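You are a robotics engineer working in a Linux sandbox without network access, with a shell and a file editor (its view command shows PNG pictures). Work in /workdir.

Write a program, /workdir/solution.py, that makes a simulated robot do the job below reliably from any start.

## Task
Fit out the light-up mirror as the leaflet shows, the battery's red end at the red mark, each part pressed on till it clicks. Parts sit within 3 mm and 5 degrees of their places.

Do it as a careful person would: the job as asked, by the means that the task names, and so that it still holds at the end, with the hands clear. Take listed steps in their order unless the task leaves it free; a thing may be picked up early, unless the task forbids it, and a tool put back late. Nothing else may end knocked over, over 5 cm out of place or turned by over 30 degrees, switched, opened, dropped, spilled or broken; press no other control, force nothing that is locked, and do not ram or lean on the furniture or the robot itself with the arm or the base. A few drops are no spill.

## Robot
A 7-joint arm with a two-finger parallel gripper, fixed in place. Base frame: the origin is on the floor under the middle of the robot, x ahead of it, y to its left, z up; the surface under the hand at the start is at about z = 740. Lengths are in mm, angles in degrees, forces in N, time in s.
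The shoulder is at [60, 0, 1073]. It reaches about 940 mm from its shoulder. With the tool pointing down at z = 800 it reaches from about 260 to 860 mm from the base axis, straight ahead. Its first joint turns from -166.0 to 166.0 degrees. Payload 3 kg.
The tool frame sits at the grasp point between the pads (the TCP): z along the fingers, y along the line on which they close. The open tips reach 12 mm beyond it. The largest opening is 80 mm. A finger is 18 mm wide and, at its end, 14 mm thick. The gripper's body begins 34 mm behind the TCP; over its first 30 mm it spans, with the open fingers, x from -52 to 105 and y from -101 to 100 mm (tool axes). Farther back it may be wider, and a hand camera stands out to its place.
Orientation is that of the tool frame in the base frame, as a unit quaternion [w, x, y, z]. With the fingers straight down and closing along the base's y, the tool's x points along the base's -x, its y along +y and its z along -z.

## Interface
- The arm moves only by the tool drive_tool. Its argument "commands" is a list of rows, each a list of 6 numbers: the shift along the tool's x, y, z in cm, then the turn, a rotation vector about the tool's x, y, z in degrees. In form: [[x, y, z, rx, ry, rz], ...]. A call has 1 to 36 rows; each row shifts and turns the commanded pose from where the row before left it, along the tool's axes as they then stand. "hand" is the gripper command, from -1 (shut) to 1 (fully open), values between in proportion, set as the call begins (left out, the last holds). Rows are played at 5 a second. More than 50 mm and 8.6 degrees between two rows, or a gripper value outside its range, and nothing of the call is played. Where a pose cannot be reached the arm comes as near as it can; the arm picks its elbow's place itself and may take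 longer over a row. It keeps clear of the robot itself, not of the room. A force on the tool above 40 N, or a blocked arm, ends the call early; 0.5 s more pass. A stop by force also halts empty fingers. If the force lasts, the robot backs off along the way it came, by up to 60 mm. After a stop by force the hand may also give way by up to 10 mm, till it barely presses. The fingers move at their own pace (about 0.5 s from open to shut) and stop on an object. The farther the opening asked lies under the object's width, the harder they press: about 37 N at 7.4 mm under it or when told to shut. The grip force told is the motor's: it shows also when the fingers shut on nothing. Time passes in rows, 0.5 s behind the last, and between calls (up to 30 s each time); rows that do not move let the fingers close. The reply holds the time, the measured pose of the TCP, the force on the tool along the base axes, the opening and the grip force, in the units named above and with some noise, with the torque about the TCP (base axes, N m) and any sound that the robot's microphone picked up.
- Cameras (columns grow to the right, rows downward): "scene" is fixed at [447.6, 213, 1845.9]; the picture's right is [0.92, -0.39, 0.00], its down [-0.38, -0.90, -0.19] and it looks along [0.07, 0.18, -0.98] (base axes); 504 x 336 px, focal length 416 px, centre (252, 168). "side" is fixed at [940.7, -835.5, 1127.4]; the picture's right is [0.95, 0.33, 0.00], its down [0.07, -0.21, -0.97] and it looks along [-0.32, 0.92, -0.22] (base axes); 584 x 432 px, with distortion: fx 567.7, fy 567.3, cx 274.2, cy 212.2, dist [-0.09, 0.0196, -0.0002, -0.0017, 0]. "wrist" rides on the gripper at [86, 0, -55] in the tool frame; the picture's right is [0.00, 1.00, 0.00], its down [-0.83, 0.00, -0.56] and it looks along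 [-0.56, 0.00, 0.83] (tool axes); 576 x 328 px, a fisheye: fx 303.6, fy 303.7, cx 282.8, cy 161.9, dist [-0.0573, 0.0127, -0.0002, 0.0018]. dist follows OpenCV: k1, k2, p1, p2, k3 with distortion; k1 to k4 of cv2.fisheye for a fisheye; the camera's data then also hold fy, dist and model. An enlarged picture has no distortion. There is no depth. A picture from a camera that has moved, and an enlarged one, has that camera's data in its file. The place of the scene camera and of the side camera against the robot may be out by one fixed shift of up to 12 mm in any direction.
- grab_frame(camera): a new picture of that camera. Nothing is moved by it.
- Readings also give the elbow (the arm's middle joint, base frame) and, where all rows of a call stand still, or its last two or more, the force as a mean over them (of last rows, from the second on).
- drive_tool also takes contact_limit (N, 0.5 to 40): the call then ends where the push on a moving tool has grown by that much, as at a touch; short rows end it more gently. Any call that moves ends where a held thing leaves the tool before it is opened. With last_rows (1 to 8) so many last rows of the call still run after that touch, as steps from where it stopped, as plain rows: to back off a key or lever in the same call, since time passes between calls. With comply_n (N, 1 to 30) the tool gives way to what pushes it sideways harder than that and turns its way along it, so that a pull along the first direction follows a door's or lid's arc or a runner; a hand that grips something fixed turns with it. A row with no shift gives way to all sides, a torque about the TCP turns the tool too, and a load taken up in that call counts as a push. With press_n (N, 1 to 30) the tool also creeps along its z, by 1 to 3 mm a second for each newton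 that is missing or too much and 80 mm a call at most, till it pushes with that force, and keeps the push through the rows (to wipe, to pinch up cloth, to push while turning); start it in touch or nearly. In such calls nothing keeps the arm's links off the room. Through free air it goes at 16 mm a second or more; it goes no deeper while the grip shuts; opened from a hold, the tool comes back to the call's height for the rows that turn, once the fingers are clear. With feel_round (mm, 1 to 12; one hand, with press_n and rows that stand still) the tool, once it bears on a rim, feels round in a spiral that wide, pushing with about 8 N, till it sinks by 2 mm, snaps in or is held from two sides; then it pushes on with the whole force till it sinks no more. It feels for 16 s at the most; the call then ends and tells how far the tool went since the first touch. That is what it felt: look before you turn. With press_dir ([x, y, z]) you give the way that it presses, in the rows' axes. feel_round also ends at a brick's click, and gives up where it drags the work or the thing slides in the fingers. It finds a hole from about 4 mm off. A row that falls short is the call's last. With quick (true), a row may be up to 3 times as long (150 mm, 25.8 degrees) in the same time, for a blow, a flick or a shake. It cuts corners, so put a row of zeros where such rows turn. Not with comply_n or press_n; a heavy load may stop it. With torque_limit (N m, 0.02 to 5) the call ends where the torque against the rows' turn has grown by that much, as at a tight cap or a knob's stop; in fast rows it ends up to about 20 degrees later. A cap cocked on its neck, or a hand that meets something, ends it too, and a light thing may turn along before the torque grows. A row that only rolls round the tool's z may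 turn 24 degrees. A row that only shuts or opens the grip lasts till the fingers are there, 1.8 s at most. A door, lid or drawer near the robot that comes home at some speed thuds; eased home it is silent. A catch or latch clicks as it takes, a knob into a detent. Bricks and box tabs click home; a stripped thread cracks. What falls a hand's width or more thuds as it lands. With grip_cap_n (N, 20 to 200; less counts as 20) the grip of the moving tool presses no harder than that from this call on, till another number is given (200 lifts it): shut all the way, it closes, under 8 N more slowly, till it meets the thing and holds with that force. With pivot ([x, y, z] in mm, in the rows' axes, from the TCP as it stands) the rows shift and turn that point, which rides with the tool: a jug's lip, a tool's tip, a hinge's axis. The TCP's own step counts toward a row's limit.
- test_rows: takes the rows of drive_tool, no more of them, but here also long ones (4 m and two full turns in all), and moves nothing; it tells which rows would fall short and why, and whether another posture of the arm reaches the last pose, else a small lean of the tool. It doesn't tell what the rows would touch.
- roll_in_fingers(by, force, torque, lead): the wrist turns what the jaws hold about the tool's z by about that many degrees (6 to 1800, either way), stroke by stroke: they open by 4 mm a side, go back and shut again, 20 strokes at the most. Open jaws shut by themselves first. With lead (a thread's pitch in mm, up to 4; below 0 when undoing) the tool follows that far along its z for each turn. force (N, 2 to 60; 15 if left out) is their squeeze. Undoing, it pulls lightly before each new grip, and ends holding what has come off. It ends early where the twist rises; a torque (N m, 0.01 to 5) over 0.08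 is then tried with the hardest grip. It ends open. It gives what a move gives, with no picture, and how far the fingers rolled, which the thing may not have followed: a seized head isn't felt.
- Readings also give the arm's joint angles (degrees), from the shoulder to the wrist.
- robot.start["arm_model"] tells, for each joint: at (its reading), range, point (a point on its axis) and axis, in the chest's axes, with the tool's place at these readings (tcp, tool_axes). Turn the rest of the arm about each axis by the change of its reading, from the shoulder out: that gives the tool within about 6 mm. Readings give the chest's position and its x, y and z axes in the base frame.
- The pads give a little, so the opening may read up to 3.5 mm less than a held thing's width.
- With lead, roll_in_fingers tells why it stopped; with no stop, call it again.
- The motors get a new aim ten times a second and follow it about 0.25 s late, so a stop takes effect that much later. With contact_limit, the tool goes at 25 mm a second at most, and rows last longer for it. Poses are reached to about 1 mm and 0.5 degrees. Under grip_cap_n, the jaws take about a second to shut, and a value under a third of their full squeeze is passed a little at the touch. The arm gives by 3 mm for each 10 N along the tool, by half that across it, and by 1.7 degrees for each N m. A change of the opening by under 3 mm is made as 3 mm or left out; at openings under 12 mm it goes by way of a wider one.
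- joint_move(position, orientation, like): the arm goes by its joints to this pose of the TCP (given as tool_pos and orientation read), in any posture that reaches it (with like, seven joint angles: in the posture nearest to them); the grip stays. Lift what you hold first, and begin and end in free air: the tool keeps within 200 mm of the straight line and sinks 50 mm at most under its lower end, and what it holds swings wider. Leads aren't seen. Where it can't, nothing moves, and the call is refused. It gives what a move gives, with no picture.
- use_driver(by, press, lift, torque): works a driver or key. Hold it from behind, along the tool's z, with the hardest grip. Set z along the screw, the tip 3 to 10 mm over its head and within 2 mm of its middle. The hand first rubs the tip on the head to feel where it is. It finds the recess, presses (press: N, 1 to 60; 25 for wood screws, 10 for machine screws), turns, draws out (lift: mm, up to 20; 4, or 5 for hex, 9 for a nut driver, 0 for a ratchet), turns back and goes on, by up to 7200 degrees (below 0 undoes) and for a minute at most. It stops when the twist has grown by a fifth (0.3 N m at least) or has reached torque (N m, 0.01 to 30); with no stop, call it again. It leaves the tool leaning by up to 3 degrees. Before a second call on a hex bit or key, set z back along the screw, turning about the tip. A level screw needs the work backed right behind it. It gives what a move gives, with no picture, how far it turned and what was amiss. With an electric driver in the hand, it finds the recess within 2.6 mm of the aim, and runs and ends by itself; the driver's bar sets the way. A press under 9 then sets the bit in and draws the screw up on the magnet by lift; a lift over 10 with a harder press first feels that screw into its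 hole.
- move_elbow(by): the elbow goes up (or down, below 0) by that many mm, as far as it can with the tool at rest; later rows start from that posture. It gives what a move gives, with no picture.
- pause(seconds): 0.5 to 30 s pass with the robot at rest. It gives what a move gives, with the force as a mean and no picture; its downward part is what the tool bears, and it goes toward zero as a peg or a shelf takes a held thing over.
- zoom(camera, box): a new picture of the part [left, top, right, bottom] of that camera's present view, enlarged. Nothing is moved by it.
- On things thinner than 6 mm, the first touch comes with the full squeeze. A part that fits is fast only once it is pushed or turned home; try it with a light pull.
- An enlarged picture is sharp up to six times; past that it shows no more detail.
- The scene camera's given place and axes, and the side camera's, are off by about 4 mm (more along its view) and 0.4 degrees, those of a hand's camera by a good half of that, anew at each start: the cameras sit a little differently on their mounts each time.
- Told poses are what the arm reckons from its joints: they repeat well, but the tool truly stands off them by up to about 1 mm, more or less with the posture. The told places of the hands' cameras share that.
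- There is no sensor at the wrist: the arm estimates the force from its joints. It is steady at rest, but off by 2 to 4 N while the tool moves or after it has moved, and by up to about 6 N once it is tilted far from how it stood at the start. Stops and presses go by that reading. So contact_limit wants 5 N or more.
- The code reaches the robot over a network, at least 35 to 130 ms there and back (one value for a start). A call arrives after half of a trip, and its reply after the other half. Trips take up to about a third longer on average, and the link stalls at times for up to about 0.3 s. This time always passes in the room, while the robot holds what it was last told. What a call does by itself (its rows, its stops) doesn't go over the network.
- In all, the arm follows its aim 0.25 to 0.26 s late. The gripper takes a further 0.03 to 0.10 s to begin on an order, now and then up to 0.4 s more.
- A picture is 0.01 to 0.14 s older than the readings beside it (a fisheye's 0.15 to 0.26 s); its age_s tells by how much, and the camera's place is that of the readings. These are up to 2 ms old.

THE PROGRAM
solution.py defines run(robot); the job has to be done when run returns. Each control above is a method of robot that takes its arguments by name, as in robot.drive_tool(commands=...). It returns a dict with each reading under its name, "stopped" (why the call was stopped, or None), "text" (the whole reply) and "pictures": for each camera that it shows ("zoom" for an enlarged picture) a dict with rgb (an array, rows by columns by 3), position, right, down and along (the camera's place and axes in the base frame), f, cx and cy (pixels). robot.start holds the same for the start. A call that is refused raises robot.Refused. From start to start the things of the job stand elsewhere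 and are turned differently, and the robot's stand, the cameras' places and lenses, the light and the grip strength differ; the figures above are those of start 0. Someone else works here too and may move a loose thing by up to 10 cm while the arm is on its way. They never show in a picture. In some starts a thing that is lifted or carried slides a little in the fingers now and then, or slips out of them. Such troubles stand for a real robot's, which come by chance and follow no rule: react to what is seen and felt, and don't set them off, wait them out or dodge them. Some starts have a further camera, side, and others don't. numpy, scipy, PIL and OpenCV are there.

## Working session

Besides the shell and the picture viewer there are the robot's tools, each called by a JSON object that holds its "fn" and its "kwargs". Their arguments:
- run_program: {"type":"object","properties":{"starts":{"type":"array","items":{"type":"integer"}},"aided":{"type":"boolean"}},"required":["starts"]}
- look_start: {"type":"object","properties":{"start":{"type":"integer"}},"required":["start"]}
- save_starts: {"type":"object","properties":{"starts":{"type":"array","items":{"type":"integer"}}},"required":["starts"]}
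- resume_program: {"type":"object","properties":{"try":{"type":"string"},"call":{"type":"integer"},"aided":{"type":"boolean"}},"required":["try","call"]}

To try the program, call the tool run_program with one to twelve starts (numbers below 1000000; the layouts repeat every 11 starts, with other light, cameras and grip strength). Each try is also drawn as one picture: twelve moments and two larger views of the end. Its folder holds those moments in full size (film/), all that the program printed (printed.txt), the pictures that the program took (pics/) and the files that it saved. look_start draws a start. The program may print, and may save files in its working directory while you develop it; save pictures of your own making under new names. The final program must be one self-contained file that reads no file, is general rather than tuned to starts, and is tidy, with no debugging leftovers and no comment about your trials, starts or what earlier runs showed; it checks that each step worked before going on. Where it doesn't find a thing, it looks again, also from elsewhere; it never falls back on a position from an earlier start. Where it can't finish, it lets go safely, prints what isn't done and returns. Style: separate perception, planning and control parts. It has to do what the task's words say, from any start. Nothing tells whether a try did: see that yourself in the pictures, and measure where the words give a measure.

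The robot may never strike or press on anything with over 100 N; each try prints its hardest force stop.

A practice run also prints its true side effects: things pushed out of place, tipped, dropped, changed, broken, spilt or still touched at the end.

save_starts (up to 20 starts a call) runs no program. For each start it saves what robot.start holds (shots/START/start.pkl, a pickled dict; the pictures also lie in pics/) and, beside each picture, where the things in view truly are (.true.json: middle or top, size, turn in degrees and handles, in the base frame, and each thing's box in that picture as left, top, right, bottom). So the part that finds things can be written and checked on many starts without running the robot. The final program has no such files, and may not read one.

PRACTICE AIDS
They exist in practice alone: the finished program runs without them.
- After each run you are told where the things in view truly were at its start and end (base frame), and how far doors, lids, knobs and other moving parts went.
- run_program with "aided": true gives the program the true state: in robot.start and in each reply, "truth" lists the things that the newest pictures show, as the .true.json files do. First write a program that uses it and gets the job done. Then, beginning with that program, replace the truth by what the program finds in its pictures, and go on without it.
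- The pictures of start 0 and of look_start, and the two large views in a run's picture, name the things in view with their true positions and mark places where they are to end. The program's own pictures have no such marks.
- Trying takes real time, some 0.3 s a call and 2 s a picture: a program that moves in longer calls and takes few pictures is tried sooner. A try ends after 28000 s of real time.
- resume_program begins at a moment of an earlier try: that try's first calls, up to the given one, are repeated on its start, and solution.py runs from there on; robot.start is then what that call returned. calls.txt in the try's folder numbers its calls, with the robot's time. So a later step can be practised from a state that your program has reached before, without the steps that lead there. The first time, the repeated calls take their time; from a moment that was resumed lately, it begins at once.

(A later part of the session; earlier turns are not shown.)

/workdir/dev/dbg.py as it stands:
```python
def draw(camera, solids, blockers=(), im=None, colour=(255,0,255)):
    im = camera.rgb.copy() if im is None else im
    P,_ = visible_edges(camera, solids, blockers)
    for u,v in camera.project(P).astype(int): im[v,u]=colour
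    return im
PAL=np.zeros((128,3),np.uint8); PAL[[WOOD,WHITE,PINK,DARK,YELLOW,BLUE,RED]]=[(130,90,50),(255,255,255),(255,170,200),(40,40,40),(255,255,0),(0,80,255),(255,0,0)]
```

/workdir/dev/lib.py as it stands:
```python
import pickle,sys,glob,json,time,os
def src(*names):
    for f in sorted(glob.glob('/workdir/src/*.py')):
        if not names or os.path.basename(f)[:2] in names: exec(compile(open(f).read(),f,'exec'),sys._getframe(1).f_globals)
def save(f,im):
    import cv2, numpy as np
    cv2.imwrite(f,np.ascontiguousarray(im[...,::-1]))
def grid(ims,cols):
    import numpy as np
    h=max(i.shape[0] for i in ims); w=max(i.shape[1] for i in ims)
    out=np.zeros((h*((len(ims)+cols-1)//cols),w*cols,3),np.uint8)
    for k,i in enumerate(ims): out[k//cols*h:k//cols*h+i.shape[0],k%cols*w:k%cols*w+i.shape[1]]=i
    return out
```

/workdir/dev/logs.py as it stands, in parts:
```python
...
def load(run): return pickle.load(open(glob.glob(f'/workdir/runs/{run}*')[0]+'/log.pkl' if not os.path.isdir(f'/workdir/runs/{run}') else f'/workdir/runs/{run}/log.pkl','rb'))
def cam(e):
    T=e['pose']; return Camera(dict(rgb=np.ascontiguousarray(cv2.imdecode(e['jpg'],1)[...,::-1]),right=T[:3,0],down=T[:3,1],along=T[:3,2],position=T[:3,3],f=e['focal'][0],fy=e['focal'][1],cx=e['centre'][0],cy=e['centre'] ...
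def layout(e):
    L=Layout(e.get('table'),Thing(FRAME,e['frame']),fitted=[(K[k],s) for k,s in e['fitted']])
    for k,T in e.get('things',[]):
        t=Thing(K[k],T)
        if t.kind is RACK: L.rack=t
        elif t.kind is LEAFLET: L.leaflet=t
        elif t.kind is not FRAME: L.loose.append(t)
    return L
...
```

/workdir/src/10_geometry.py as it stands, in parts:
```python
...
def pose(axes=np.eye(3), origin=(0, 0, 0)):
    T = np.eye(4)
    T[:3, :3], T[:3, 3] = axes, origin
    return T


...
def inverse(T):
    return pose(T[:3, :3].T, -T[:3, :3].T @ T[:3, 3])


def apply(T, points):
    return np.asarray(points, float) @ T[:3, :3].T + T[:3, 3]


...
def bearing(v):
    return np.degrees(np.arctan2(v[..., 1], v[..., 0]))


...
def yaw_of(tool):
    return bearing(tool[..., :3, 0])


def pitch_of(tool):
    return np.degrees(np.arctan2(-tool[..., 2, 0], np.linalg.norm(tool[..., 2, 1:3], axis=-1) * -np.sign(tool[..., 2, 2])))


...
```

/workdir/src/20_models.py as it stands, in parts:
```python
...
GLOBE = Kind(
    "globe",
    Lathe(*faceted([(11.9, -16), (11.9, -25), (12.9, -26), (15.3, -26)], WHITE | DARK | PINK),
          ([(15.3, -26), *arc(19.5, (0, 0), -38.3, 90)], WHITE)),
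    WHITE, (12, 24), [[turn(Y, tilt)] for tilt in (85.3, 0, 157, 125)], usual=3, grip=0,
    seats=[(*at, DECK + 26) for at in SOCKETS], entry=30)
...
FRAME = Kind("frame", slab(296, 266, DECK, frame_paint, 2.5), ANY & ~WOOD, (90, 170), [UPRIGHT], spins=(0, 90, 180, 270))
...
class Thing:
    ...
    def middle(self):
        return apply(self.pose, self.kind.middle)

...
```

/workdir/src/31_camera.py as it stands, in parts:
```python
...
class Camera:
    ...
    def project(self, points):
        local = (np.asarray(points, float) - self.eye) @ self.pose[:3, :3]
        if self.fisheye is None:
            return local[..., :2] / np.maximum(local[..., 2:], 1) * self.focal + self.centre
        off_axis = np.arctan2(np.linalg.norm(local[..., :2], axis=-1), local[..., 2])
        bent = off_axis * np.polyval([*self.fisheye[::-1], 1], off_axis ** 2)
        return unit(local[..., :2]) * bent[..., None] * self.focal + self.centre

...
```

```bash
cd /workdir; cat src/41_kinematics.py; ls runs/030_start302; tail -30 runs/030_start302/calls.txt | cut -c1-200
```

```text
# ======================================================================================
# Planning
# ======================================================================================


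class Kinematics:
    """The arm's model; every method works on a batch of postures or poses."""

    def __init__(self, start):
        model, axes = start["arm_model"], np.array(start["chest axes"])
        chest = np.array(start["chest position"])
        self.zero, self.limits = np.radians(model["at"]), np.radians(model["range"])
        self.points = chest + np.array(model["point"]) @ axes
        self.axes = unit(np.array(model["axis"]) @ axes)
        tool_axes = Rotation.from_matrix((np.array(model["tool_axes"]) @ axes).T).as_matrix()
        self.tool = pose(tool_axes, chest + np.array(model["tcp"]) @ axes)
        self.skew = np.array([np.cross(np.eye(3), axis) for axis in self.axes])
        self.shoulder = self.points[0]

    def azimuth(self, points):
        return bearing(points - self.shoulder)

    def radius(self, points):
        return np.linalg.norm((points - self.shoulder)[..., :2], axis=-1)

    def forward(self, q):
        """The tool's axes and place, and a point on each joint's axis with its direction."""
        R, t = np.tile(np.eye(3), (len(q), 1, 1)), np.zeros((len(q), 3))
        points, axes = np.empty((2, len(q), 7, 3))
        for j, K in enumerate(self.skew):
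            points[:, j], axes[:, j] = R @ self.points[j] + t, R @ self.axes[j]
            change = (q[:, j] - self.zero[j])[:, None, None]
            R = R @ (np.eye(3) + np.sin(change) * K + (1 - np.cos(change)) * (K @ K))
            t = points[:, j] - R @ self.points[j]
        return R @ self.tool[:3, :3], R @ self.tool[:3, 3] + t, points, axes

    def refine(self, poses, q, steps):
        """Postures for the poses, from the guesses q, and whether they reach them."""
        low, high = self.limits.T
        for step in range(steps):
            R, p, points, axes = self.forward(q)
            twist = Rotation.from_matrix(poses[:, :3, :3] @ R.transpose(0, 2, 1)).as_rotvec()
            error = np.hstack([(poses[:, :3, 3] - p) / 300, twist])[..., None]
            Jt = np.concatenate([np.cross(axes, p[:, None] - points) / 300, axes], 2)
            J = Jt.transpose(0, 2, 1)
            drift = -2 * ((2 * q - low - high) / (high - low)) ** 5
            drift[:, 2] -= 0.6 * q[:, 2]
            drift = drift[..., None] * (0.15 if step < steps - 6 else 0)
            dq = (Jt @ np.linalg.solve(J @ Jt + 5e-4 * np.eye(6), error - J @ drift) + drift)[..., 0]
            dq /= np.maximum(1, np.abs(dq).max(1, keepdims=True) / 0.35)
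            q = np.clip(q + dq, low + 0.08, high - 0.08)
        return q, np.linalg.norm(error[..., 0], axis=1) < 0.004

    def strain(self, q):
        """How awkward postures are: near a limit, swivelled, or with a straight wrist or elbow."""
        room = np.degrees(np.minimum(q - self.limits[:, 0], self.limits[:, 1] - q))
        near = (np.clip(1 - room / 30, 0, 1) ** 2).sum(1)
        straight = np.clip(1 - np.degrees(q[:, [3, 5]]) / [45, 35], 0, None) ** 2
        return 4 * near + 3 * straight.sum(1) + 0.5 * q[:, 2] ** 2 + 0.25 * q[:, 4] ** 2

    def solve(self, poses):
        """The easiest posture for each pose and its strain, which is infinite out of reach."""
        poses = np.asarray(poses)
        azimuth = self.azimuth(poses[:, :3, 3] - 200 * poses[:, :3, 2])
        roll = wrap(azimuth + 225 - yaw_of(poses)) - 45
        guess = np.tile([0, 0.3, 0, 1.9, 0, 1.0, 0], (len(poses), 1))
        guess[:, 0], guess[:, 6] = np.radians(azimuth), np.radians(roll)
        q, reached = self.refine(poses, guess, 30)
        return q, np.where(reached, self.strain(q), np.inf)

    def sag(self, q, tool):
        """How much lower the elbow is than in the easiest posture for the tool's pose."""
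        elbows = self.forward(np.array([self.solve([tool])[0][0], q]))[2][:, 3]
        return elbows[0, 2] - elbows[1, 2]

    def spheres(self, q):
        """Centres and radii of spheres that cover the arm from the upper arm to the flange."""
        R, tcp, points, axes = self.forward(q)
        shoulder, elbow, wrist, side = points[:, 1], points[:, 3], points[:, 4], axes[:, 5]
        balls = [((shoulder + points[:, 2]) / 2, 95), (elbow, 120), (0.65 * elbow + 0.35 * wrist, 85),
                 (0.3 * elbow + 0.7 * wrist + 75 * side, 50), (wrist + 72 * side, 60),
                 (wrist - 12 * side, 60), (tcp - 240 * R[..., 2], 55), (tcp - 185 * R[..., 2], 52)]
        return np.stack([centre for centre, _ in balls], 1), np.array([r for _, r in balls], float)

    def links(self, q):
        """Convex clouds of points round the arm's links in one posture."""
        centres, radii = self.spheres(q[None])
        balls = centres[0][:, None] + 1.15 * radii[:, None, None] * unit(lattice(*[[-1, -0.4, 0.4, 1]] * 3))
        return [np.vstack(pair) for pair in zip(balls, balls[1:])]


calls.txt
film
film.png
log.pkl
pics
printed.txt
solution.py
624 1252.5 s zoom
625 1252.6 s zoom
626 1252.8 s zoom
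627 1252.9 s zoom
628 1255.2 s drive_tool
629 1257.0 s drive_tool
630 1257.1 s grab_frame
631 1257.2 s zoom
632 1257.4 s zoom
633 1257.5 s zoom
634 1257.7 s zoom
635 1257.8 s zoom
636 1258.0 s zoom
637 1258.2 s zoom
638 1258.3 s zoom
639 1258.7 s zoom
640 1260.9 s drive_tool
641 1262.6 s drive_tool
642 1262.8 s grab_frame
643 1263.0 s zoom
644 1263.1 s zoom
645 1263.2 s zoom
646 1263.4 s zoom
647 1263.6 s zoom
648 1263.7 s zoom
649 1263.8 s zoom
650 1264.0 s zoom
651 1264.2 s zoom
652 1266.4 s drive_tool
653 1268.2 s drive_tool
```

```bash
cd /workdir/dev; cat t18.py; cat t19.py; cat logs.py; python logs.py 030_start302 71 75 77; sed -n 165,197p ../runs/030_start302/printed.txt | cut -c1-200
```

```text
from logs import *
g=load(sys.argv[1]); e=g[int(sys.argv[2])]; L=layout(e); L.clutter=e['clutter']; Pl=Planner(kinematics(),L)
start,posture,goal,cloud,laden=e['args']; print(np.degrees(Pl.kinematics.limits).round().tolist(), yaw_of(start),pitch_of(start),yaw_of(goal),pitch_of(goal), np.degrees(Pl.kinematics.solve([goal])[0]).round())
paths,terrain=Pl.paths(start,goal),Terrain(L)
for path in paths: path[:,2,3]=np.maximum(path[:,2,3],Pl.travel_height(path,cloud[::2],terrain).max())
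q=np.tile(posture,(len(paths),1)); rows=[]
for step in range(25):
    q,reached=Pl.kinematics.refine(paths[:,step],q,8 if 0<step<20 else 16); risk=Pl.arm_risk(q,terrain)
    rows.append(['x' if not r else 'R' if k==np.inf else '.' for r,k in zip(reached,risk)])
for p,r,qq in zip(paths,np.array(rows).T,q): print(''.join(r),round(p[:,2,3].max()),np.degrees(qq).round())
from logs import *
import time,re
for f in sorted(glob.glob('/workdir/runs/02[2-9]*/printed.txt')+glob.glob('/workdir/runs/03*/printed.txt')):
    run=f.split('/')[-2]
    for i in re.findall(r'NOROUTE (\d+)',open(f).read()):
        g=load(run); e=g[int(i)]; L=layout(e); L.clutter=e['clutter']; Pl=Planner(kinematics(),L)
        t=time.time(); r=Pl.route(*e['args']); print(run,i,r is not None,round(time.time()-t,2))
from lib import *; src('10','20','31','32','33','34','41','42'); exec(open('/workdir/dev/dbg.py').read())
K={k.name:k for k in [*PARTS,FRAME,RACK,LEAFLET]}
def load(run): return pickle.load(open(glob.glob(f'/workdir/runs/{run}*')[0]+'/log.pkl' if not os.path.isdir(f'/workdir/runs/{run}') else f'/workdir/runs/{run}/log.pkl','rb'))
def cam(e):
    T=e['pose']; return Camera(dict(rgb=np.ascontiguousarray(cv2.imdecode(e['jpg'],1)[...,::-1]),right=T[:3,0],down=T[:3,1],along=T[:3,2],position=T[:3,3],f=e['focal'][0],fy=e['focal'][1],cx=e['centre'][0],cy=e['centre'][1]))
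def layout(e):
    L=Layout(e.get('table'),Thing(FRAME,e['frame']),fitted=[(K[k],s) for k,s in e['fitted']])
    for k,T in e.get('things',[]):
        t=Thing(K[k],T)
        if t.kind is RACK: L.rack=t
        elif t.kind is LEAFLET: L.leaflet=t
        elif t.kind is not FRAME: L.loose.append(t)
    return L
def fb(e): return [apply(e['tool'],f) for f in fingers(e['gap'])]
def picture(e,i=''):
    c=cam(e); im=c.rgb.copy(); G=(0,255,0)
    if e['tag']=='survey':
        L=layout(e)
        for k,T in e['things']: draw(c,solids_of(Thing(K[k],T),L.on_frame()),im=im,colour=G)
    elif e['tag']=='frame': draw(c,solids_of(Thing(FRAME,e['found']),layout(e).on_frame()),e['blockers'],im,G)
    elif e['tag']=='marks': draw(c,solids_of(Thing(FRAME,e['frame'])),e['blockers'],im,G)
    elif 'found' in e: draw(c,[(K[e['kind']].shape,e['found'])],fb(e),im,G)
    cv2.putText(im,f"{i} {e['tag']} {e.get('q',0):.2f}",(5,20),0,.7,(255,0,255),2)
    return im
def kinematics():
    return Kinematics(pickle.load(open('/workdir/shots/0/start.pkl','rb')))
if __name__=='__main__':
    g=load(sys.argv[1]); ims=[picture(g[int(i)],i) for i in sys.argv[2:]]
    save('/workdir/m1.png',grid(ims,min(3,len(ims))))
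  #61 held [-0.2, -0.1, 0.3] [0.0, -0.1, -0.0] q0.83
     {'contact_limit': 8} [-1.0, 0.1, 34.2] F [0.5, -1.3, 1.9] gap 35.8  
     {'contact_limit': 7} [-0.8, 0.1, 28.6] F [0.8, 1.0, 2.5] gap 35.8  stop
     {'contact_limit': 15.0} [-1.2, 0.2, 28.5] F [2.3, 1.0, 2.3] gap 35.8  stop
  RUB
     {'contact_limit': 20} [-2.1, -0.6, 28.2] F [0.7, -1.4, 15.5] gap 35.8  
     {'contact_limit': 12} [-1.4, -0.7, 28.2] F [1.2, 0.9, 3.9] gap 35.8  stop
globe: it did not go into its seat
  #62 survey True [0, 8, 1, 1, 1, 1] odd [] [460.3, 399.6, 753.0]
  #63 frame [0.5, 0.1, 0.0] [0.0, 0.0, -0.0] q0.94
  #64 sits [-4.9, 3.7, 7.3] q0.18
  #65 examine globe 1 [334.4, 445.9] moved [-3.0, -3.9, 4.5] 152 q0.86
t1084 pick globe [334.0, 446.0] pitch -15 gap 52 cost 0.7 -> (116, -46, 52.0)
   gap 36.0 39.5
  #66 frame [-0.5, -0.1, 0.1] [0.0, 0.0, 0.0] q0.96
  #67 held [-0.3, -0.3, -0.2] [0.0, 0.2, -0.0] q0.82
     {'contact_limit': 8} [0.7, -0.1, 34.2] F [1.3, 0.0, 2.3] gap 36.0  
     {'contact_limit': 7} [-0.6, 0.6, 9.8] F [1.9, 0.7, 2.8] gap 36.0  stop
     {'contact_limit': 15.0} [-0.8, -0.2, 1.1] F [-0.6, -1.3, 11.3] gap 36.0  
     {'contact_limit': 22.7} [-0.2, -0.2, -0.2] F [0.2, -2.6, 4.6] gap 36.0 snap stop
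  #68 examine globe 0 [264.5, 570.7] moved [0.6, 0.5, 0.0] 0 q0.96
t1125 pick globe [264.0, 571.0] pitch -0 gap 52 cost 3.0 -> [253.0, 600.0]
   gap 37.2 38.4
  #69 examine globe 0 [250.9, 599.7] moved [0.8, -0.2, 0.0] 0 q1.00
t1154 pick globe [251.0, 600.0] pitch -54 gap 52 cost 1.8 -> (116, 100, 52.0)
   gap 37.7 39.0
  INJECT frame [-15.2, 19.8, 0.0] 0
  #70 frame [-1.7, 1.1, -1.2] [0.0, 0.0, -0.1] q0.29
globe: the frame is not where it was
  #71 survey True [0, 7, 1, 1, 1, 1] odd [] [460.4, 399.6, 753.0]
  ELBOW 91 rose 83 tool [-0.1, 0.1, 0.0] [128.0, -45.0, -98.0, 141.0, -62.0, 52.0, -124.0] [146.0, -14.0, -115.0, 145.0, -25.0, 31.0, -149.0] 
  #72 frame [0.1, 0.2, -0.0] [0.0, 0.0, 0.1] q0.96
  #73 sits [-3.3, 3.6, 9.8] q0.10
```

View /workdir/runs/030_start302/film.png

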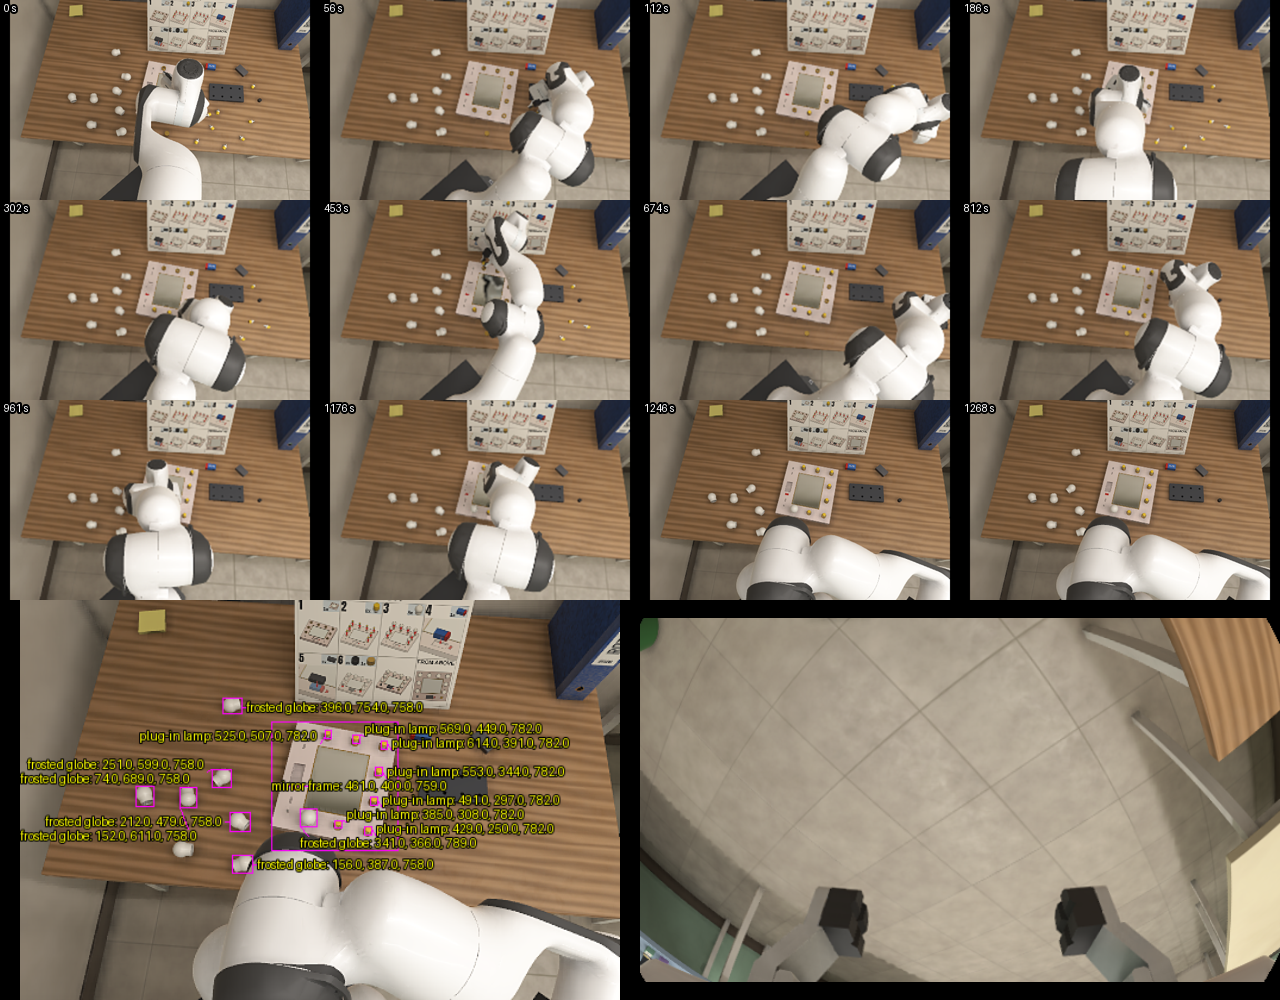

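```bash
cd /workdir/dev; cat > t40.py <<'E'
from logs import *
for d in sorted(glob.glob('/workdir/runs/028*')+glob.glob('/workdir/runs/030*')+glob.glob('/workdir/runs/022*')):
    run=d.split('/')[-1]; g=load(run)
    q=np.degrees([e['q_arm'] for e in g if 'q_arm' in e])
    if not len(q): continue
    print(run,len(q),'max|q3| %.0f'%np.abs(q[:,2]).max(),'n>60:',(np.abs(q[:,2])>60).sum(),'n>90:',(np.abs(q[:,2])>90).sum(),'q1 range',q[:,0].min().round(),q[:,0].max().round(), 'q2min',q[:,1].min().round())
g=load('030_start302')
for i,e in enumerate(g):
    if 'q_arm' in e and i>56: print(i,e['tag'],round(e['t']),np.degrees(e['q_arm']).round().tolist(),e['tool'][:3,3].round().tolist(),round(yaw_of(e['tool'])),round(pitch_of(e['tool'])))
E
python t40.py; grep -h ELBOW ../runs/028*/printed.txt ../runs/030*/printed.txt | wc -l;  grep -h ELBOW ../runs/028*/printed.txt ../runs/030*/printed.txt | cut -c1-200 | head -30
```

```text
022_start10 81 max|q3| 82 n>60: 3 n>90: 0 q1 range -56.0 108.0 q2min -25.0
022_start13 84 max|q3| 62 n>60: 2 n>90: 0 q1 range -29.0 115.0 q2min -23.0
022_start16 97 max|q3| 164 n>60: 47 n>90: 30 q1 range -164.0 72.0 q2min -84.0
022_start22 84 max|q3| 50 n>60: 0 n>90: 0 q1 range -22.0 102.0 q2min -22.0
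022_start6 88 max|q3| 67 n>60: 16 n>90: 0 q1 range -47.0 90.0 q2min -22.0
022_start7 96 max|q3| 68 n>60: 2 n>90: 0 q1 range -49.0 91.0 q2min -28.0
022_start8 85 max|q3| 67 n>60: 15 n>90: 0 q1 range -27.0 98.0 q2min -22.0
022_start9 87 max|q3| 142 n>60: 2 n>90: 1 q1 range -60.0 61.0 q2min -26.0
028_start200 87 max|q3| 41 n>60: 0 n>90: 0 q1 range 0.0 120.0 q2min -25.0
028_start201 88 max|q3| 91 n>60: 4 n>90: 2 q1 range 5.0 155.0 q2min -24.0
028_start202 90 max|q3| 59 n>60: 0 n>90: 0 q1 range -9.0 107.0 q2min -29.0
028_start203 82 max|q3| 60 n>60: 0 n>90: 0 q1 range -18.0 100.0 q2min -22.0
028_start204 88 max|q3| 47 n>60: 0 n>90: 0 q1 range -28.0 104.0 q2min -28.0
028_start205 80 max|q3| 49 n>60: 0 n>90: 0 q1 range -62.0 59.0 q2min -23.0
028_start206 85 max|q3| 156 n>60: 1 n>90: 1 q1 range -10.0 135.0 q2min -24.0
028_start207 100 max|q3| 45 n>60: 0 n>90: 0 q1 range -63.0 52.0 q2min -30.0
028_start208 86 max|q3| 46 n>60: 0 n>90: 0 q1 range -25.0 111.0 q2min -30.0
028_start209 82 max|q3| 44 n>60: 0 n>90: 0 q1 range -18.0 106.0 q2min -23.0
028_start210 81 max|q3| 67 n>60: 2 n>90: 0 q1 range -9.0 121.0 q2min -23.0
030_start300 117 max|q3| 129 n>60: 8 n>90: 4 q1 range -18.0 154.0 q2min -31.0
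030_start301 115 max|q3| 72 n>60: 1 n>90: 0 q1 range -68.0 143.0 q2min -29.0
030_start302 80 max|q3| 127 n>60: 9 n>90: 8 q1 range -36.0 146.0 q2min -34.0
030_start303 104 max|q3| 51 n>60: 0 n>90: 0 q1 range -40.0 110.0 q2min -28.0
030_start304 106 max|q3| 157 n>60: 5 n>90: 5 q1 range -65.0 163.0 q2min -55.0
030_start305 62 max|q3| 139 n>60: 1 n>90: 1 q1 range -75.0 163.0 q2min -35.0
030_start306 108 max|q3| 93 n>60: 5 n>90: 1 q1 range -118.0 58.0 q2min -34.0
030_start307 114 max|q3| 47 n>60: 0 n>90: 0 q1 range -29.0 119.0 q2min -28.0
57 held 977 [48.0, 14.0, 2.0, 138.0, -2.0, 43.0, -0.0] [342.0, 339.0, 839.0] -127 -15
58 frame 996 [47.0, 14.0, 3.0, 138.0, -2.0, 44.0, -1.0] [342.0, 339.0, 839.0] -127 -16
59 held 996 [47.0, 14.0, 3.0, 138.0, -2.0, 44.0, -1.0] [342.0, 339.0, 839.0] -127 -16
60 frame 1021 [46.0, 14.0, 4.0, 138.0, -2.0, 44.0, -0.0] [342.0, 339.0, 839.0] -128 -15
61 held 1021 [46.0, 14.0, 4.0, 138.0, -2.0, 44.0, -0.0] [342.0, 339.0, 839.0] -128 -15
62 survey 1056 [-9.0, -25.0, -30.0, 149.0, -16.0, 54.0, 58.0] [368.0, -256.0, 1020.0] 95 0
63 frame 1074 [57.0, 7.0, -5.0, 143.0, 1.0, 30.0, -168.0] [348.0, 371.0, 876.0] 40 0
64 sits 1074 [57.0, 7.0, -5.0, 143.0, 1.0, 30.0, -168.0] [348.0, 371.0, 876.0] 40 0
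65 examine 1084 [88.0, 21.0, -28.0, 132.0, 19.0, 31.0, 7.0] [334.0, 448.0, 848.0] -142 0
66 frame 1102 [81.0, 18.0, -28.0, 134.0, 12.0, 46.0, -9.0] [341.0, 367.0, 839.0] -128 -15
67 held 1102 [81.0, 18.0, -28.0, 134.0, 12.0, 46.0, -9.0] [341.0, 367.0, 839.0] -128 -15
68 examine 1125 [80.0, 30.0, -10.0, 114.0, 8.0, 36.0, -46.0] [263.0, 573.0, 835.0] -69 0
69 examine 1154 [64.0, 54.0, -12.0, 76.0, 50.0, 92.0, 37.0] [293.0, 600.0, 839.0] 180 -54
70 frame 1176 [37.0, 20.0, -5.0, 126.0, 16.0, 64.0, -166.0] [415.0, 269.0, 851.0] 7 32
71 survey 1202 [11.0, -34.0, -50.0, 148.0, -30.0, 59.0, 68.0] [366.0, -258.0, 1019.0] 95 0
72 frame 1221 [146.0, -14.0, -115.0, 145.0, -25.0, 31.0, -149.0] [438.0, 252.0, 874.0] 20 0
73 sits 1221 [146.0, -14.0, -115.0, 145.0, -25.0, 31.0, -149.0] [438.0, 252.0, 874.0] 20 0
75 survey 1235 [85.0, 36.0, -127.0, 148.0, 33.0, 60.0, 19.0] [366.0, -257.0, 1020.0] 95 0
77 survey 1240 [85.0, 36.0, -127.0, 148.0, 33.0, 60.0, 19.0] [367.0, -257.0, 1020.0] 95 0
79 survey 1246 [85.0, 36.0, -127.0, 148.0, 33.0, 60.0, 19.0] [366.0, -258.0, 1020.0] 95 0
81 survey 1251 [85.0, 36.0, -127.0, 148.0, 33.0, 60.0, 19.0] [367.0, -257.0, 1020.0] 95 0
83 survey 1257 [85.0, 36.0, -127.0, 148.0, 33.0, 60.0, 19.0] [366.0, -258.0, 1020.0] 95 0
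85 survey 1263 [85.0, 36.0, -127.0, 148.0, 33.0, 61.0, 20.0] [366.0, -257.0, 1020.0] 95 0
44
  ELBOW 104 rose 97 tool [0.0, 0.4, -0.8] [-29.0, 49.0, 62.0, 150.0, -18.0, 7.0, -80.0] [14.0, 20.0, 35.0, 144.0, 74.0, 28.0, -144.0] 
  ELBOW 42 rose 28 tool [-0.1, -0.4, 0.8] [104.0, 30.0, -73.0, 149.0, 56.0, 35.0, 106.0] [94.0, 18.0, -66.0, 151.0, 38.0, 26.0, 118.0] 
  ELBOW 43 rose 40 tool [-0.4, 0.0, 0.1] [23.0, 60.0, 48.0, 82.0, -25.0, 94.0, -149.0] [44.0, 48.0, 19.0, 83.0, -3.0, 89.0, -162.0] 
  ELBOW 104 rose 97 tool [-0.5, 0.1, -0.2] [-40.0, 53.0, 64.0, 137.0, -21.0, 40.0, -102.0] [-2.0, 24.0, 33.0, 136.0, 34.0, 44.0, -141.0] 
  ELBOW 40 rose 34 tool [-0.1, -0.4, -0.4] [17.0, 64.0, 48.0, 75.0, -44.0, 102.0, -174.0] [32.0, 54.0, 23.0, 77.0, -25.0, 94.0, -183.0] 
  ELBOW 46 rose 39 tool [0.2, -0.3, 0.0] [35.0, 60.0, -51.0, 91.0, 37.0, 49.0, 67.0] [20.0, 49.0, -31.0, 92.0, 12.0, 43.0, 81.0] 
  ELBOW 45 rose 41 tool [-0.4, 0.4, 0.1] [3.0, 70.0, 50.0, 69.0, -9.0, 66.0, -103.0] [25.0, 58.0, 13.0, 68.0, 29.0, 70.0, -120.0] 
  ELBOW 41 rose 34 tool [0.4, 0.2, -0.3] [-47.0, 58.0, 47.0, 86.0, -18.0, 87.0, -140.0] [-30.0, 48.0, 23.0, 86.0, 1.0, 85.0, -152.0] 
  ELBOW 51 rose 47 tool [-0.1, 0.3, 0.2] [28.0, 64.0, 53.0, 81.0, -35.0, 97.0, -152.0] [46.0, 51.0, 25.0, 83.0, -13.0, 90.0, -165.0] 
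  ELBOW 45 rose 40 tool [-0.3, -0.1, 0.0] [103.0, 38.0, -125.0, 148.0, 35.0, 61.0, 17.0] [135.0, 24.0, -156.0, 150.0, 12.0, 53.0, 35.0] 
  ELBOW 43 rose 36 tool [-1.0, 0.2, 0.0] [18.0, 54.0, 50.0, 99.0, -50.0, 94.0, -179.0] [34.0, 43.0, 30.0, 100.0, -36.0, 84.0, -187.0] 
  ELBOW 79 rose 74 tool [0.4, 1.0, 0.4] [-47.0, 44.0, 65.0, 148.0, -4.0, 25.0, -105.0] [-9.0, 19.0, 36.0, 144.0, 50.0, 38.0, -143.0] 
  ELBOW 43 rose 38 tool [0.1, -0.1, 0.0] [50.0, 50.0, -49.0, 97.0, 52.0, 68.0, 26.0] [26.0, 38.0, -19.0, 100.0, 28.0, 56.0, 38.0] 
  ELBOW 42 rose 38 tool [-0.2, 0.1, 0.4] [28.0, 45.0, 49.0, 106.0, -45.0, 50.0, -81.0] [54.0, 33.0, 19.0, 109.0, -16.0, 40.0, -97.0] 
  ELBOW 79 rose 75 tool [-0.8, 0.2, 0.0] [50.0, 66.0, -60.0, 84.0, 46.0, 74.0, -58.0] [17.0, 45.0, -13.0, 87.0, 1.0, 62.0, -35.0] 
  ELBOW 90 rose 85 tool [0.1, -0.1, -0.1] [127.0, -43.0, -90.0, 159.0, -68.0, 47.0, -123.0] [109.0, -11.0, -64.0, 164.0, -26.0, 23.0, -151.0] 
  ELBOW 134 rose 129 tool [0.5, -0.4, 0.0] [72.0, 64.0, -75.0, 124.0, 75.0, 64.0, 75.0] [43.0, 29.0, -42.0, 128.0, 34.0, 35.0, 96.0] 
  ELBOW 61 rose 55 tool [-0.1, 0.3, 0.2] [4.0, 48.0, 59.0, 115.0, -24.0, 69.0, -132.0] [31.0, 30.0, 28.0, 116.0, 2.0, 65.0, -151.0] 
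  ELBOW 42 rose 37 tool [0.2, 0.3, 0.3] [-17.0, 57.0, 52.0, 73.0, -68.0, 48.0, -132.0] [3.0, 46.0, 18.0, 76.0, -34.0, 35.0, -144.0] 
  ELBOW 56 rose 3 tool [0.0, 0.1, 0.3] [124.0, 45.0, -57.0, 121.0, 48.0, 35.0, 118.0] [123.0, 44.0, -56.0, 121.0, 47.0, 34.0, 119.0] 
  ELBOW 95 rose 91 tool [-0.1, 1.0, 0.3] [59.0, -51.0, -64.0, 146.0, -47.0, 71.0, 82.0] [12.0, -24.0, -22.0, 150.0, -11.0, 53.0, 54.0] 
  ELBOW 59 rose 55 tool [0.1, 0.1, -0.3] [-33.0, 42.0, 59.0, 138.0, -1.0, 39.0, -117.0] [3.0, 24.0, 28.0, 135.0, 36.0, 47.0, -143.0] 
  ELBOW 55 rose 49 tool [-0.8, 0.1, 0.3] [62.0, 45.0, -57.0, 118.0, 62.0, 60.0, 27.0] [31.0, 28.0, -23.0, 121.0, 36.0, 44.0, 41.0] 
  ELBOW 68 rose 63 tool [0.4, 0.2, 0.0] [85.0, 49.0, -58.0, 130.0, -22.0, 27.0, -63.0] [49.0, 30.0, -23.0, 126.0, -62.0, 45.0, -38.0] 
  ELBOW 41 rose 35 tool [-0.1, -0.3, 0.0] [-21.0, 42.0, 51.0, 117.0, -16.0, 74.0, -144.0] [4.0, 30.0, 24.0, 118.0, 2.0, 72.0, -159.0] 
  ELBOW 91 rose 83 tool [-0.1, 0.1, 0.0] [128.0, -45.0, -98.0, 141.0, -62.0, 52.0, -124.0] [146.0, -14.0, -115.0, 145.0, -25.0, 31.0, -149.0] 
  ELBOW 42 rose 37 tool [-0.2, 0.1, 0.0] [11.0, 55.0, 48.0, 94.0, -41.0, 94.0, -170.0] [29.0, 44.0, 24.0, 96.0, -24.0, 86.0, -181.0] 
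  ELBOW 41 rose 36 tool [-0.2, 0.2, 0.9] [1.0, 71.0, 51.0, 62.0, -19.0, 91.0, -127.0] [17.0, 60.0, 19.0, 63.0, 9.0, 90.0, -140.0] 
  ELBOW 83 rose 75 tool [0.1, -0.1, -0.5] [14.0, 65.0, 61.0, 91.0, -63.0, 63.0, -49.0] [40.0, 45.0, 23.0, 94.0, -22.0, 45.0, -67.0] 
  ELBOW 63 rose 57 tool [0.0, -0.1, 0.2] [-70.0, 45.0, 60.0, 129.0, -2.0, 42.0, -111.0] [-39.0, 27.0, 30.0, 127.0, 34.0, 49.0, -136.0] 
```

```bash
cd /workdir; grep -l joint_move runs/*/calls.txt | head -20; grep -h -i -B3 -A3 '116' runs/0[01]*/printed.txt | grep -i -B3 -A3 'force\|stop' | grep -i '116\.' | head -5 | cut -c1-300
```

```text
runs/004_start0/calls.txt
runs/005_start0/calls.txt
runs/006_start0/calls.txt
runs/007_start0/calls.txt
runs/008_start0/calls.txt
runs/009_start0/calls.txt
runs/010_start0/calls.txt
runs/011_start0/calls.txt
runs/012_start0/calls.txt
runs/013_start0/calls.txt
runs/014_start0/calls.txt
runs/015_start0/calls.txt
runs/016_start0/calls.txt
```

```bash
cd /workdir/dev; for s in 301 304 307; do echo "== $s"; grep -A60 'INJECT drop button' ../runs/030_start$s/printed.txt | grep -v '^ *$' | cut -c1-150 | head -34; done; ls ../runs/030_start301/film
```

```text
== 301
  INJECT drop button [417.0, 387.0, 842.0]
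button: the part slipped out
  #98 survey True [0, 0, 0, 0, 0, 1] odd [] [395.9, 395.5, 753.0]
  #99 frame [1.0, 0.4, -0.2] [0.0, 0.0, 0.2] q0.90
  #100 sits [-2.3, 0.4, 17.2] q0.06
  #101 survey True [0, 0, 0, 0, 0, 1] odd [] [395.9, 395.5, 753.0]
  SWEEP button 1695.5
  SWEPT [[442.5, 232.9, 747.0]] 1720.9
button: no way to take it was found
  #102 survey True [0, 0, 0, 0, 0, 1] odd [] [395.9, 395.5, 753.0]
  #103 survey True [0, 0, 0, 0, 1, 1] odd [('button', 1)] [395.9, 395.5, 753.0]
  ELBOW 56 rose 3 tool [0.0, 0.1, 0.3] [124.0, 45.0, -57.0, 121.0, 48.0, 35.0, 118.0] [123.0, 44.0, -56.0, 121.0, 47.0, 34.0, 119.0] 
  #104 examine button 1 [326.0, 527.3] moved [-4.6, 4.3, 0.0] 8 q0.22
button: the part is not where it was seen
  #105 survey True [0, 0, 0, 0, 0, 1] odd [] [395.9, 395.5, 753.0]
  ELBOW 95 rose 91 tool [-0.1, 1.0, 0.3] [59.0, -51.0, -64.0, 146.0, -47.0, 71.0, 82.0] [12.0, -24.0, -22.0, 150.0, -11.0, 53.0, 54.0] 
  #106 survey True [0, 0, 0, 0, 0, 1] odd [] [395.9, 395.5, 753.0]
  SWEEP button 1774.2
  SWEPT [[367.6, 318.1, 773.0]] 1802.9
  #107 examine button 0 [375.6, 322.9] moved [8.0, 4.7, 0.0] 0 q0.21
button: the part is not where it was seen
  #108 survey True [0, 0, 0, 0, 0, 1] odd [] [395.9, 395.5, 753.0]
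  #109 survey True [0, 0, 0, 0, 0, 1] odd [] [395.9, 395.5, 753.0]
  SWEEP button 1826.1
  SWEPT [[576.5, 388.7, 773.0]] 1853.0
  #110 examine button 1 [576.3, 384.0] moved [-0.1, -4.7, 2.0] 98 q0.24
button: the part is not where it was seen
  #111 survey True [0, 0, 0, 0, 0, 1] odd [] [395.9, 395.5, 753.0]
  #112 survey True [0, 0, 0, 0, 0, 1] odd [] [395.9, 395.5, 753.0]
  SWEEP button 1875.3
  SWEPT [[588.0, 378.6, 747.0]] 1902.2
button: no way to take it was found
  #113 survey True [0, 0, 0, 0, 1, 1] odd [] [395.9, 395.5, 753.0]
  #114 examine button 1 [157.1, 295.7] moved [-5.3, 6.3, 2.0] 91 q0.28
== 304
  INJECT drop button [776.0, 65.0, 842.0]
button: the part slipped out
  #90 survey True [0, 0, 0, 0, 0, 1] odd [] [680.6, 29.2, 753.0]
  #91 frame [-0.1, 0.1, 0.0] [0.0, 0.0, 0.0] q0.95
  #92 sits [0.3, 0.9, 6.1] q0.05
  #93 survey True [0, 0, 0, 0, 0, 1] odd [] [680.6, 29.2, 753.0]
  SWEEP button 1573.9
  SWEPT [[569.9, -29.1, 773.0]] 1594.8
  #94 examine button 0 [565.5, -40.1] moved [-4.5, -11.1, 0.0] 0 q0.17
button: the part is not where it was seen
  #95 survey True [0, 0, 0, 0, 1, 1] odd [] [680.6, 29.2, 753.0]
  ELBOW 51 rose 40 tool [0.6, 0.7, 1.0] [142.0, -64.0, -129.0, 74.0, -50.0, 65.0, -57.0] [159.0, -52.0, -157.0, 76.0, -22.0, 56.0, -69.0] 
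     marking 0.015 facing -0.64
  #96 examine button 1 [810.1, -39.2] moved [14.9, 16.6, 2.0] 117 q0.18
button: the part is not where it was seen
  #97 survey True [0, 0, 0, 0, 1, 1] odd [] [680.6, 29.2, 753.0]
  ELBOW 54 rose 41 tool [0.7, -0.3, 0.2] [148.0, -67.0, -126.0, 71.0, -54.0, 68.0, -36.0] [163.0, -55.0, -154.0, 73.0, -25.0, 58.0, -47.0] 
     marking 0.037 facing -0.58
  #98 examine button 1 [815.6, 30.5] moved [11.6, 17.4, 2.0] 117 q0.13
button: the part is not where it was seen
  #99 survey True [0, 0, 0, 0, 0, 1] odd [] [680.6, 29.2, 753.0]
  ELBOW 111 rose 106 tool [0.4, 0.0, 0.0] [-10.0, -54.0, -64.0, 146.0, -50.0, 73.0, 84.0] [-57.0, -24.0, -23.0, 150.0, -11.0, 53.0, 54.0] 
  #100 survey True [0, 0, 0, 0, 0, 1] odd [] [680.6, 29.2, 753.0]
  SWEEP button 1663.7
  SWEPT [[588.3, 35.8, 775.0]] 1680.9
button: no way to take it was found
  #101 survey True [0, 0, 0, 0, 0, 1] odd [] [680.6, 29.2, 753.0]
  #102 survey True [0, 0, 0, 0, 0, 1] odd [] [680.6, 29.2, 753.0]
  SWEEP button 1697.7
  SWEPT [[647.7, -98.6, 747.0]] 1715.2
button: no way to take it was found
  #103 survey True [0, 0, 0, 0, 0, 1] odd [] [680.6, 29.2, 753.0]
  #104 survey True [0, 0, 0, 0, 0, 1] odd [] [680.6, 29.2, 753.0]
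  SWEEP button 1733.4
== 307
  INJECT drop button [607.0, 326.0, 843.0]
button: the part slipped out
  NOROUTE 104 [-2.0, 4.0, 59.0, 150.0, -7.0, 28.0, -207.0] [288.0, 365.0, 876.0] [60.0, 400.0, 1020.0]
button: the arm did not get there
  ELBOW 42 rose 39 tool [0.3, 0.1, -0.2] [34.0, -37.0, 54.0, 148.0, 34.0, 61.0, 19.0] [66.0, -24.0, 24.0, 150.0, 11.0, 53.0, 36.0] 
  #105 survey True [0, 0, 0, 0, 1, 1] odd [] [432.2, 361.0, 753.0]
  #106 frame [-0.1, -0.1, -0.1] [0.0, 0.0, 0.1] q0.92
  #107 sits [0.7, 6.1, 8.1] q0.10
button: no way to take it was found
  #108 survey True [0, 0, 0, 0, 1, 1] odd [] [432.2, 361.0, 753.0]
     marking 0.018 facing -0.53
  #109 examine button 1 [473.0, 489.2] moved [-4.9, 5.3, 2.0] 149 q0.14
button: the part is not where it was seen
  #110 survey True [0, 0, 0, 0, 1, 1] odd [('button', 1)] [432.2, 361.0, 753.0]
button: no way to take it was found
  #111 survey True [0, 0, 0, 0, 1, 1] odd [] [432.2, 361.0, 753.0]
button: no way to take it was found
  #112 survey True [0, 0, 0, 0, 1, 1] odd [] [432.2, 361.0, 753.0]
  #113 examine button 1 [532.5, 434.4] moved [0.3, 5.3, 2.0] 100 q0.16
button: the part is not where it was seen
  #114 survey True [0, 0, 0, 0, 1, 1] odd [] [432.2, 361.0, 753.0]
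button: no way to take it was found
Stopped: no button would go on.
Not done: 1 x button.
Not done: 1 x knob.
END fitted 18 sim 1680 real 1502 cpu 202
00_0s.png
01_85s.png
02_194s.png
03_306s.png
04_601s.png
05_882s.png
06_1160s.png
07_1493s.png
08_1730s.png
09_1774s.png
10_1868s.png
11_1940s.png
```

```bash
cd /workdir/dev; cat > t41.py <<'E'
from logs import *
ims=[]
for a in sys.argv[1:]:
    run,i=a.split(':'); e=load(run)[int(i)]; c=cam(e); m=Thing(FRAME,e['frame']).middle
    u,v=c.project(m).astype(int); r=330
    im=np.pad(c.rgb,((r,r),(r,r),(0,0)))[v:v+2*r,u:u+2*r].copy(); cv2.putText(im,a,(5,20),0,.6,(255,0,255),2); ims.append(im)
save('/workdir/m1.png',grid(ims,min(3,len(ims))))
E
grep -A3 'INJECT drop battery' ../runs/030_start303/printed.txt | cut -c1-150; grep -A3 'INJECT drop lamp' ../runs/030_start305/printed.txt | cut -c1-150;  python t41.py 030_start301:101 030_start304:93 030_start307:105
```

```text
  INJECT drop battery [452.0, 213.0, 850.0]
battery: the part slipped out
  #96 survey True [0, 0, 1, 1, 1, 1] odd [] [526.4, 303.6, 753.0]
  #97 frame [-0.8, 0.0, 0.3] [0.0, 0.0, -0.1] q0.94
  INJECT drop lamp [530.0, 238.0, 824.0]
lamp: the part slipped out
  #12 survey True [7, 8, 1, 1, 1, 1] odd [] [395.7, 467.2, 753.0]
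  ELBOW 85 rose 66 tool [0.1, 0.3, 0.3] [141.0, -50.0, -116.0, 126.0, -64.0, 49.0, -58.0] [163.0, -30.0, -139.0, 130.0, -37.0, 32.0, -74.0] 
--
  INJECT drop lamp [402.0, 472.0, 838.0]
lamp: the part slipped out
  #51 survey True [1, 8, 1, 1, 1, 1] odd [] [394.9, 466.4, 753.0]
  #52 frame [0.0, 0.4, -0.1] [0.0, 0.0, -0.1] q0.89
```

View /workdir/m1.png

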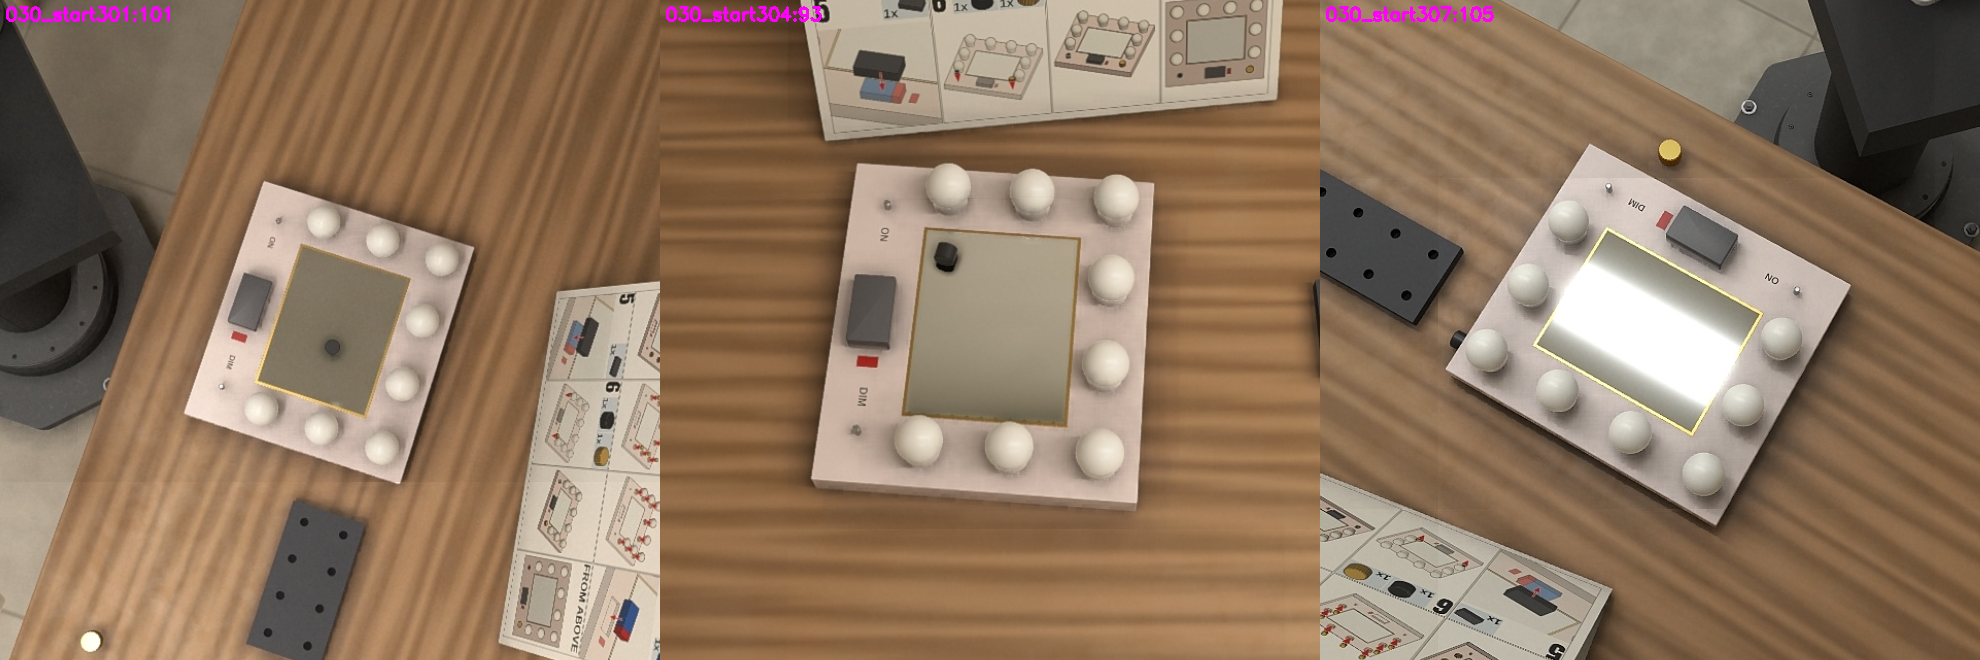

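```bash
cd /workdir/dev; python t41.py 030_start303:96 030_start305:51; cat t24.py; python - <<'E'
from logs import *
for run,i in (('030_start303',96),('030_start305',51),('030_start307',105)):
    L=layout(load(run)[i])
    for p in L.loose:
        if p.kind is not GLOBE: print(run,p.kind.name,p.rest,p.middle.round(1),apply(inverse(L.frame.pose),p.middle).round(1),round(bearing(p.pose[:3,2] if p.kind.round else p.pose[:3,0])-yaw_of(L.frame.pose)))
E
```

```text
from logs import *
import time
def plan(run,i,kind,fix=None):
    g=load(run); e=g[i]; L=layout(e); c=cam(e); n=run.split('start')[1]
    read_layout(View(c,L.table),L,[])
    Pl=Planner(Kinematics(pickle.load(open(f'/workdir/shots/{n}/start.pkl','rb'))),L); k=K[kind]
    parts=[p for p in L.loose if p.kind is k]
    if fix is not None:
        L.loose.remove(parts[0]); parts=[Thing(k,flat(*parts[0].middle[:2],parts[0].floor,bearing(parts[0].pose[:3,0]))@k.rests[fix])]; L.loose+=parts
    print(run,i,[(p.middle.round().tolist(),p.rest) for p in parts]); seat=Pl.next_seat(k)
    for _ in range(6):
        t=time.time(); m=Pl.next_move(parts,seat)
        if m is None: print('   NO WAY',round(time.time()-t,1)); return
        print('   rest',m.part.rest,'pitch',round(pitch_of(m.pick)),'->',round(pitch_of(m.put)),'gap',m.gap,'cost %.1f'%m.cost,m.seat,round(time.time()-t,1),'s')
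        if m.seat: return
        h=Thing(k,m.put@inverse(m.grasp.hold)); p=h.settled(TABLE_TOP); print('      drop',round(h.hull[:,2].min()-TABLE_TOP,1)); L.loose.remove(m.part); L.loose.append(p); parts=[p]
if __name__=='__main__':
    plan('026_start3',79,'battery',3); plan('026_start7',117,'knob',2); plan('026_start9',107,'cover'); plan('026_start9',107,'button',2)
030_start303 cover 0 [640.4  84.6 748.8] [245.  -30.3   8.9] 47
030_start303 knob 0 [659.    6.3 748. ] [320.1 -59.4   8. ] 55
030_start303 button 0 [583.5  22.1 747. ] [ 264.3 -112.6    7. ] 55
030_start303 battery 0 [450.1 214.3 777. ] [  30.3 -113.4   37. ] 7
030_start305 battery 0 [581.9 149.2 751. ] [355.9 -94.6  11. ] -97
030_start305 cover 0 [325.4 284.2 748.8] [  78.5 -178.6    8.9] 187
030_start305 knob 0 [528.1 294.6 748. ] [215.4 -28.8   8. ] 45
030_start305 button 0 [766.6 387.7 747. ] [319.8 205.    7. ] 45
030_start305 lamp 0 [381. 470. 774.] [-12.5  -7.3  34. ] 212
030_start307 knob 0 [365.8 185.1 748. ] [  78.3 -171.     8. ] 45
030_start307 button 0 [644.3 730.8 747. ] [-113.6  410.9    7. ] 45
```

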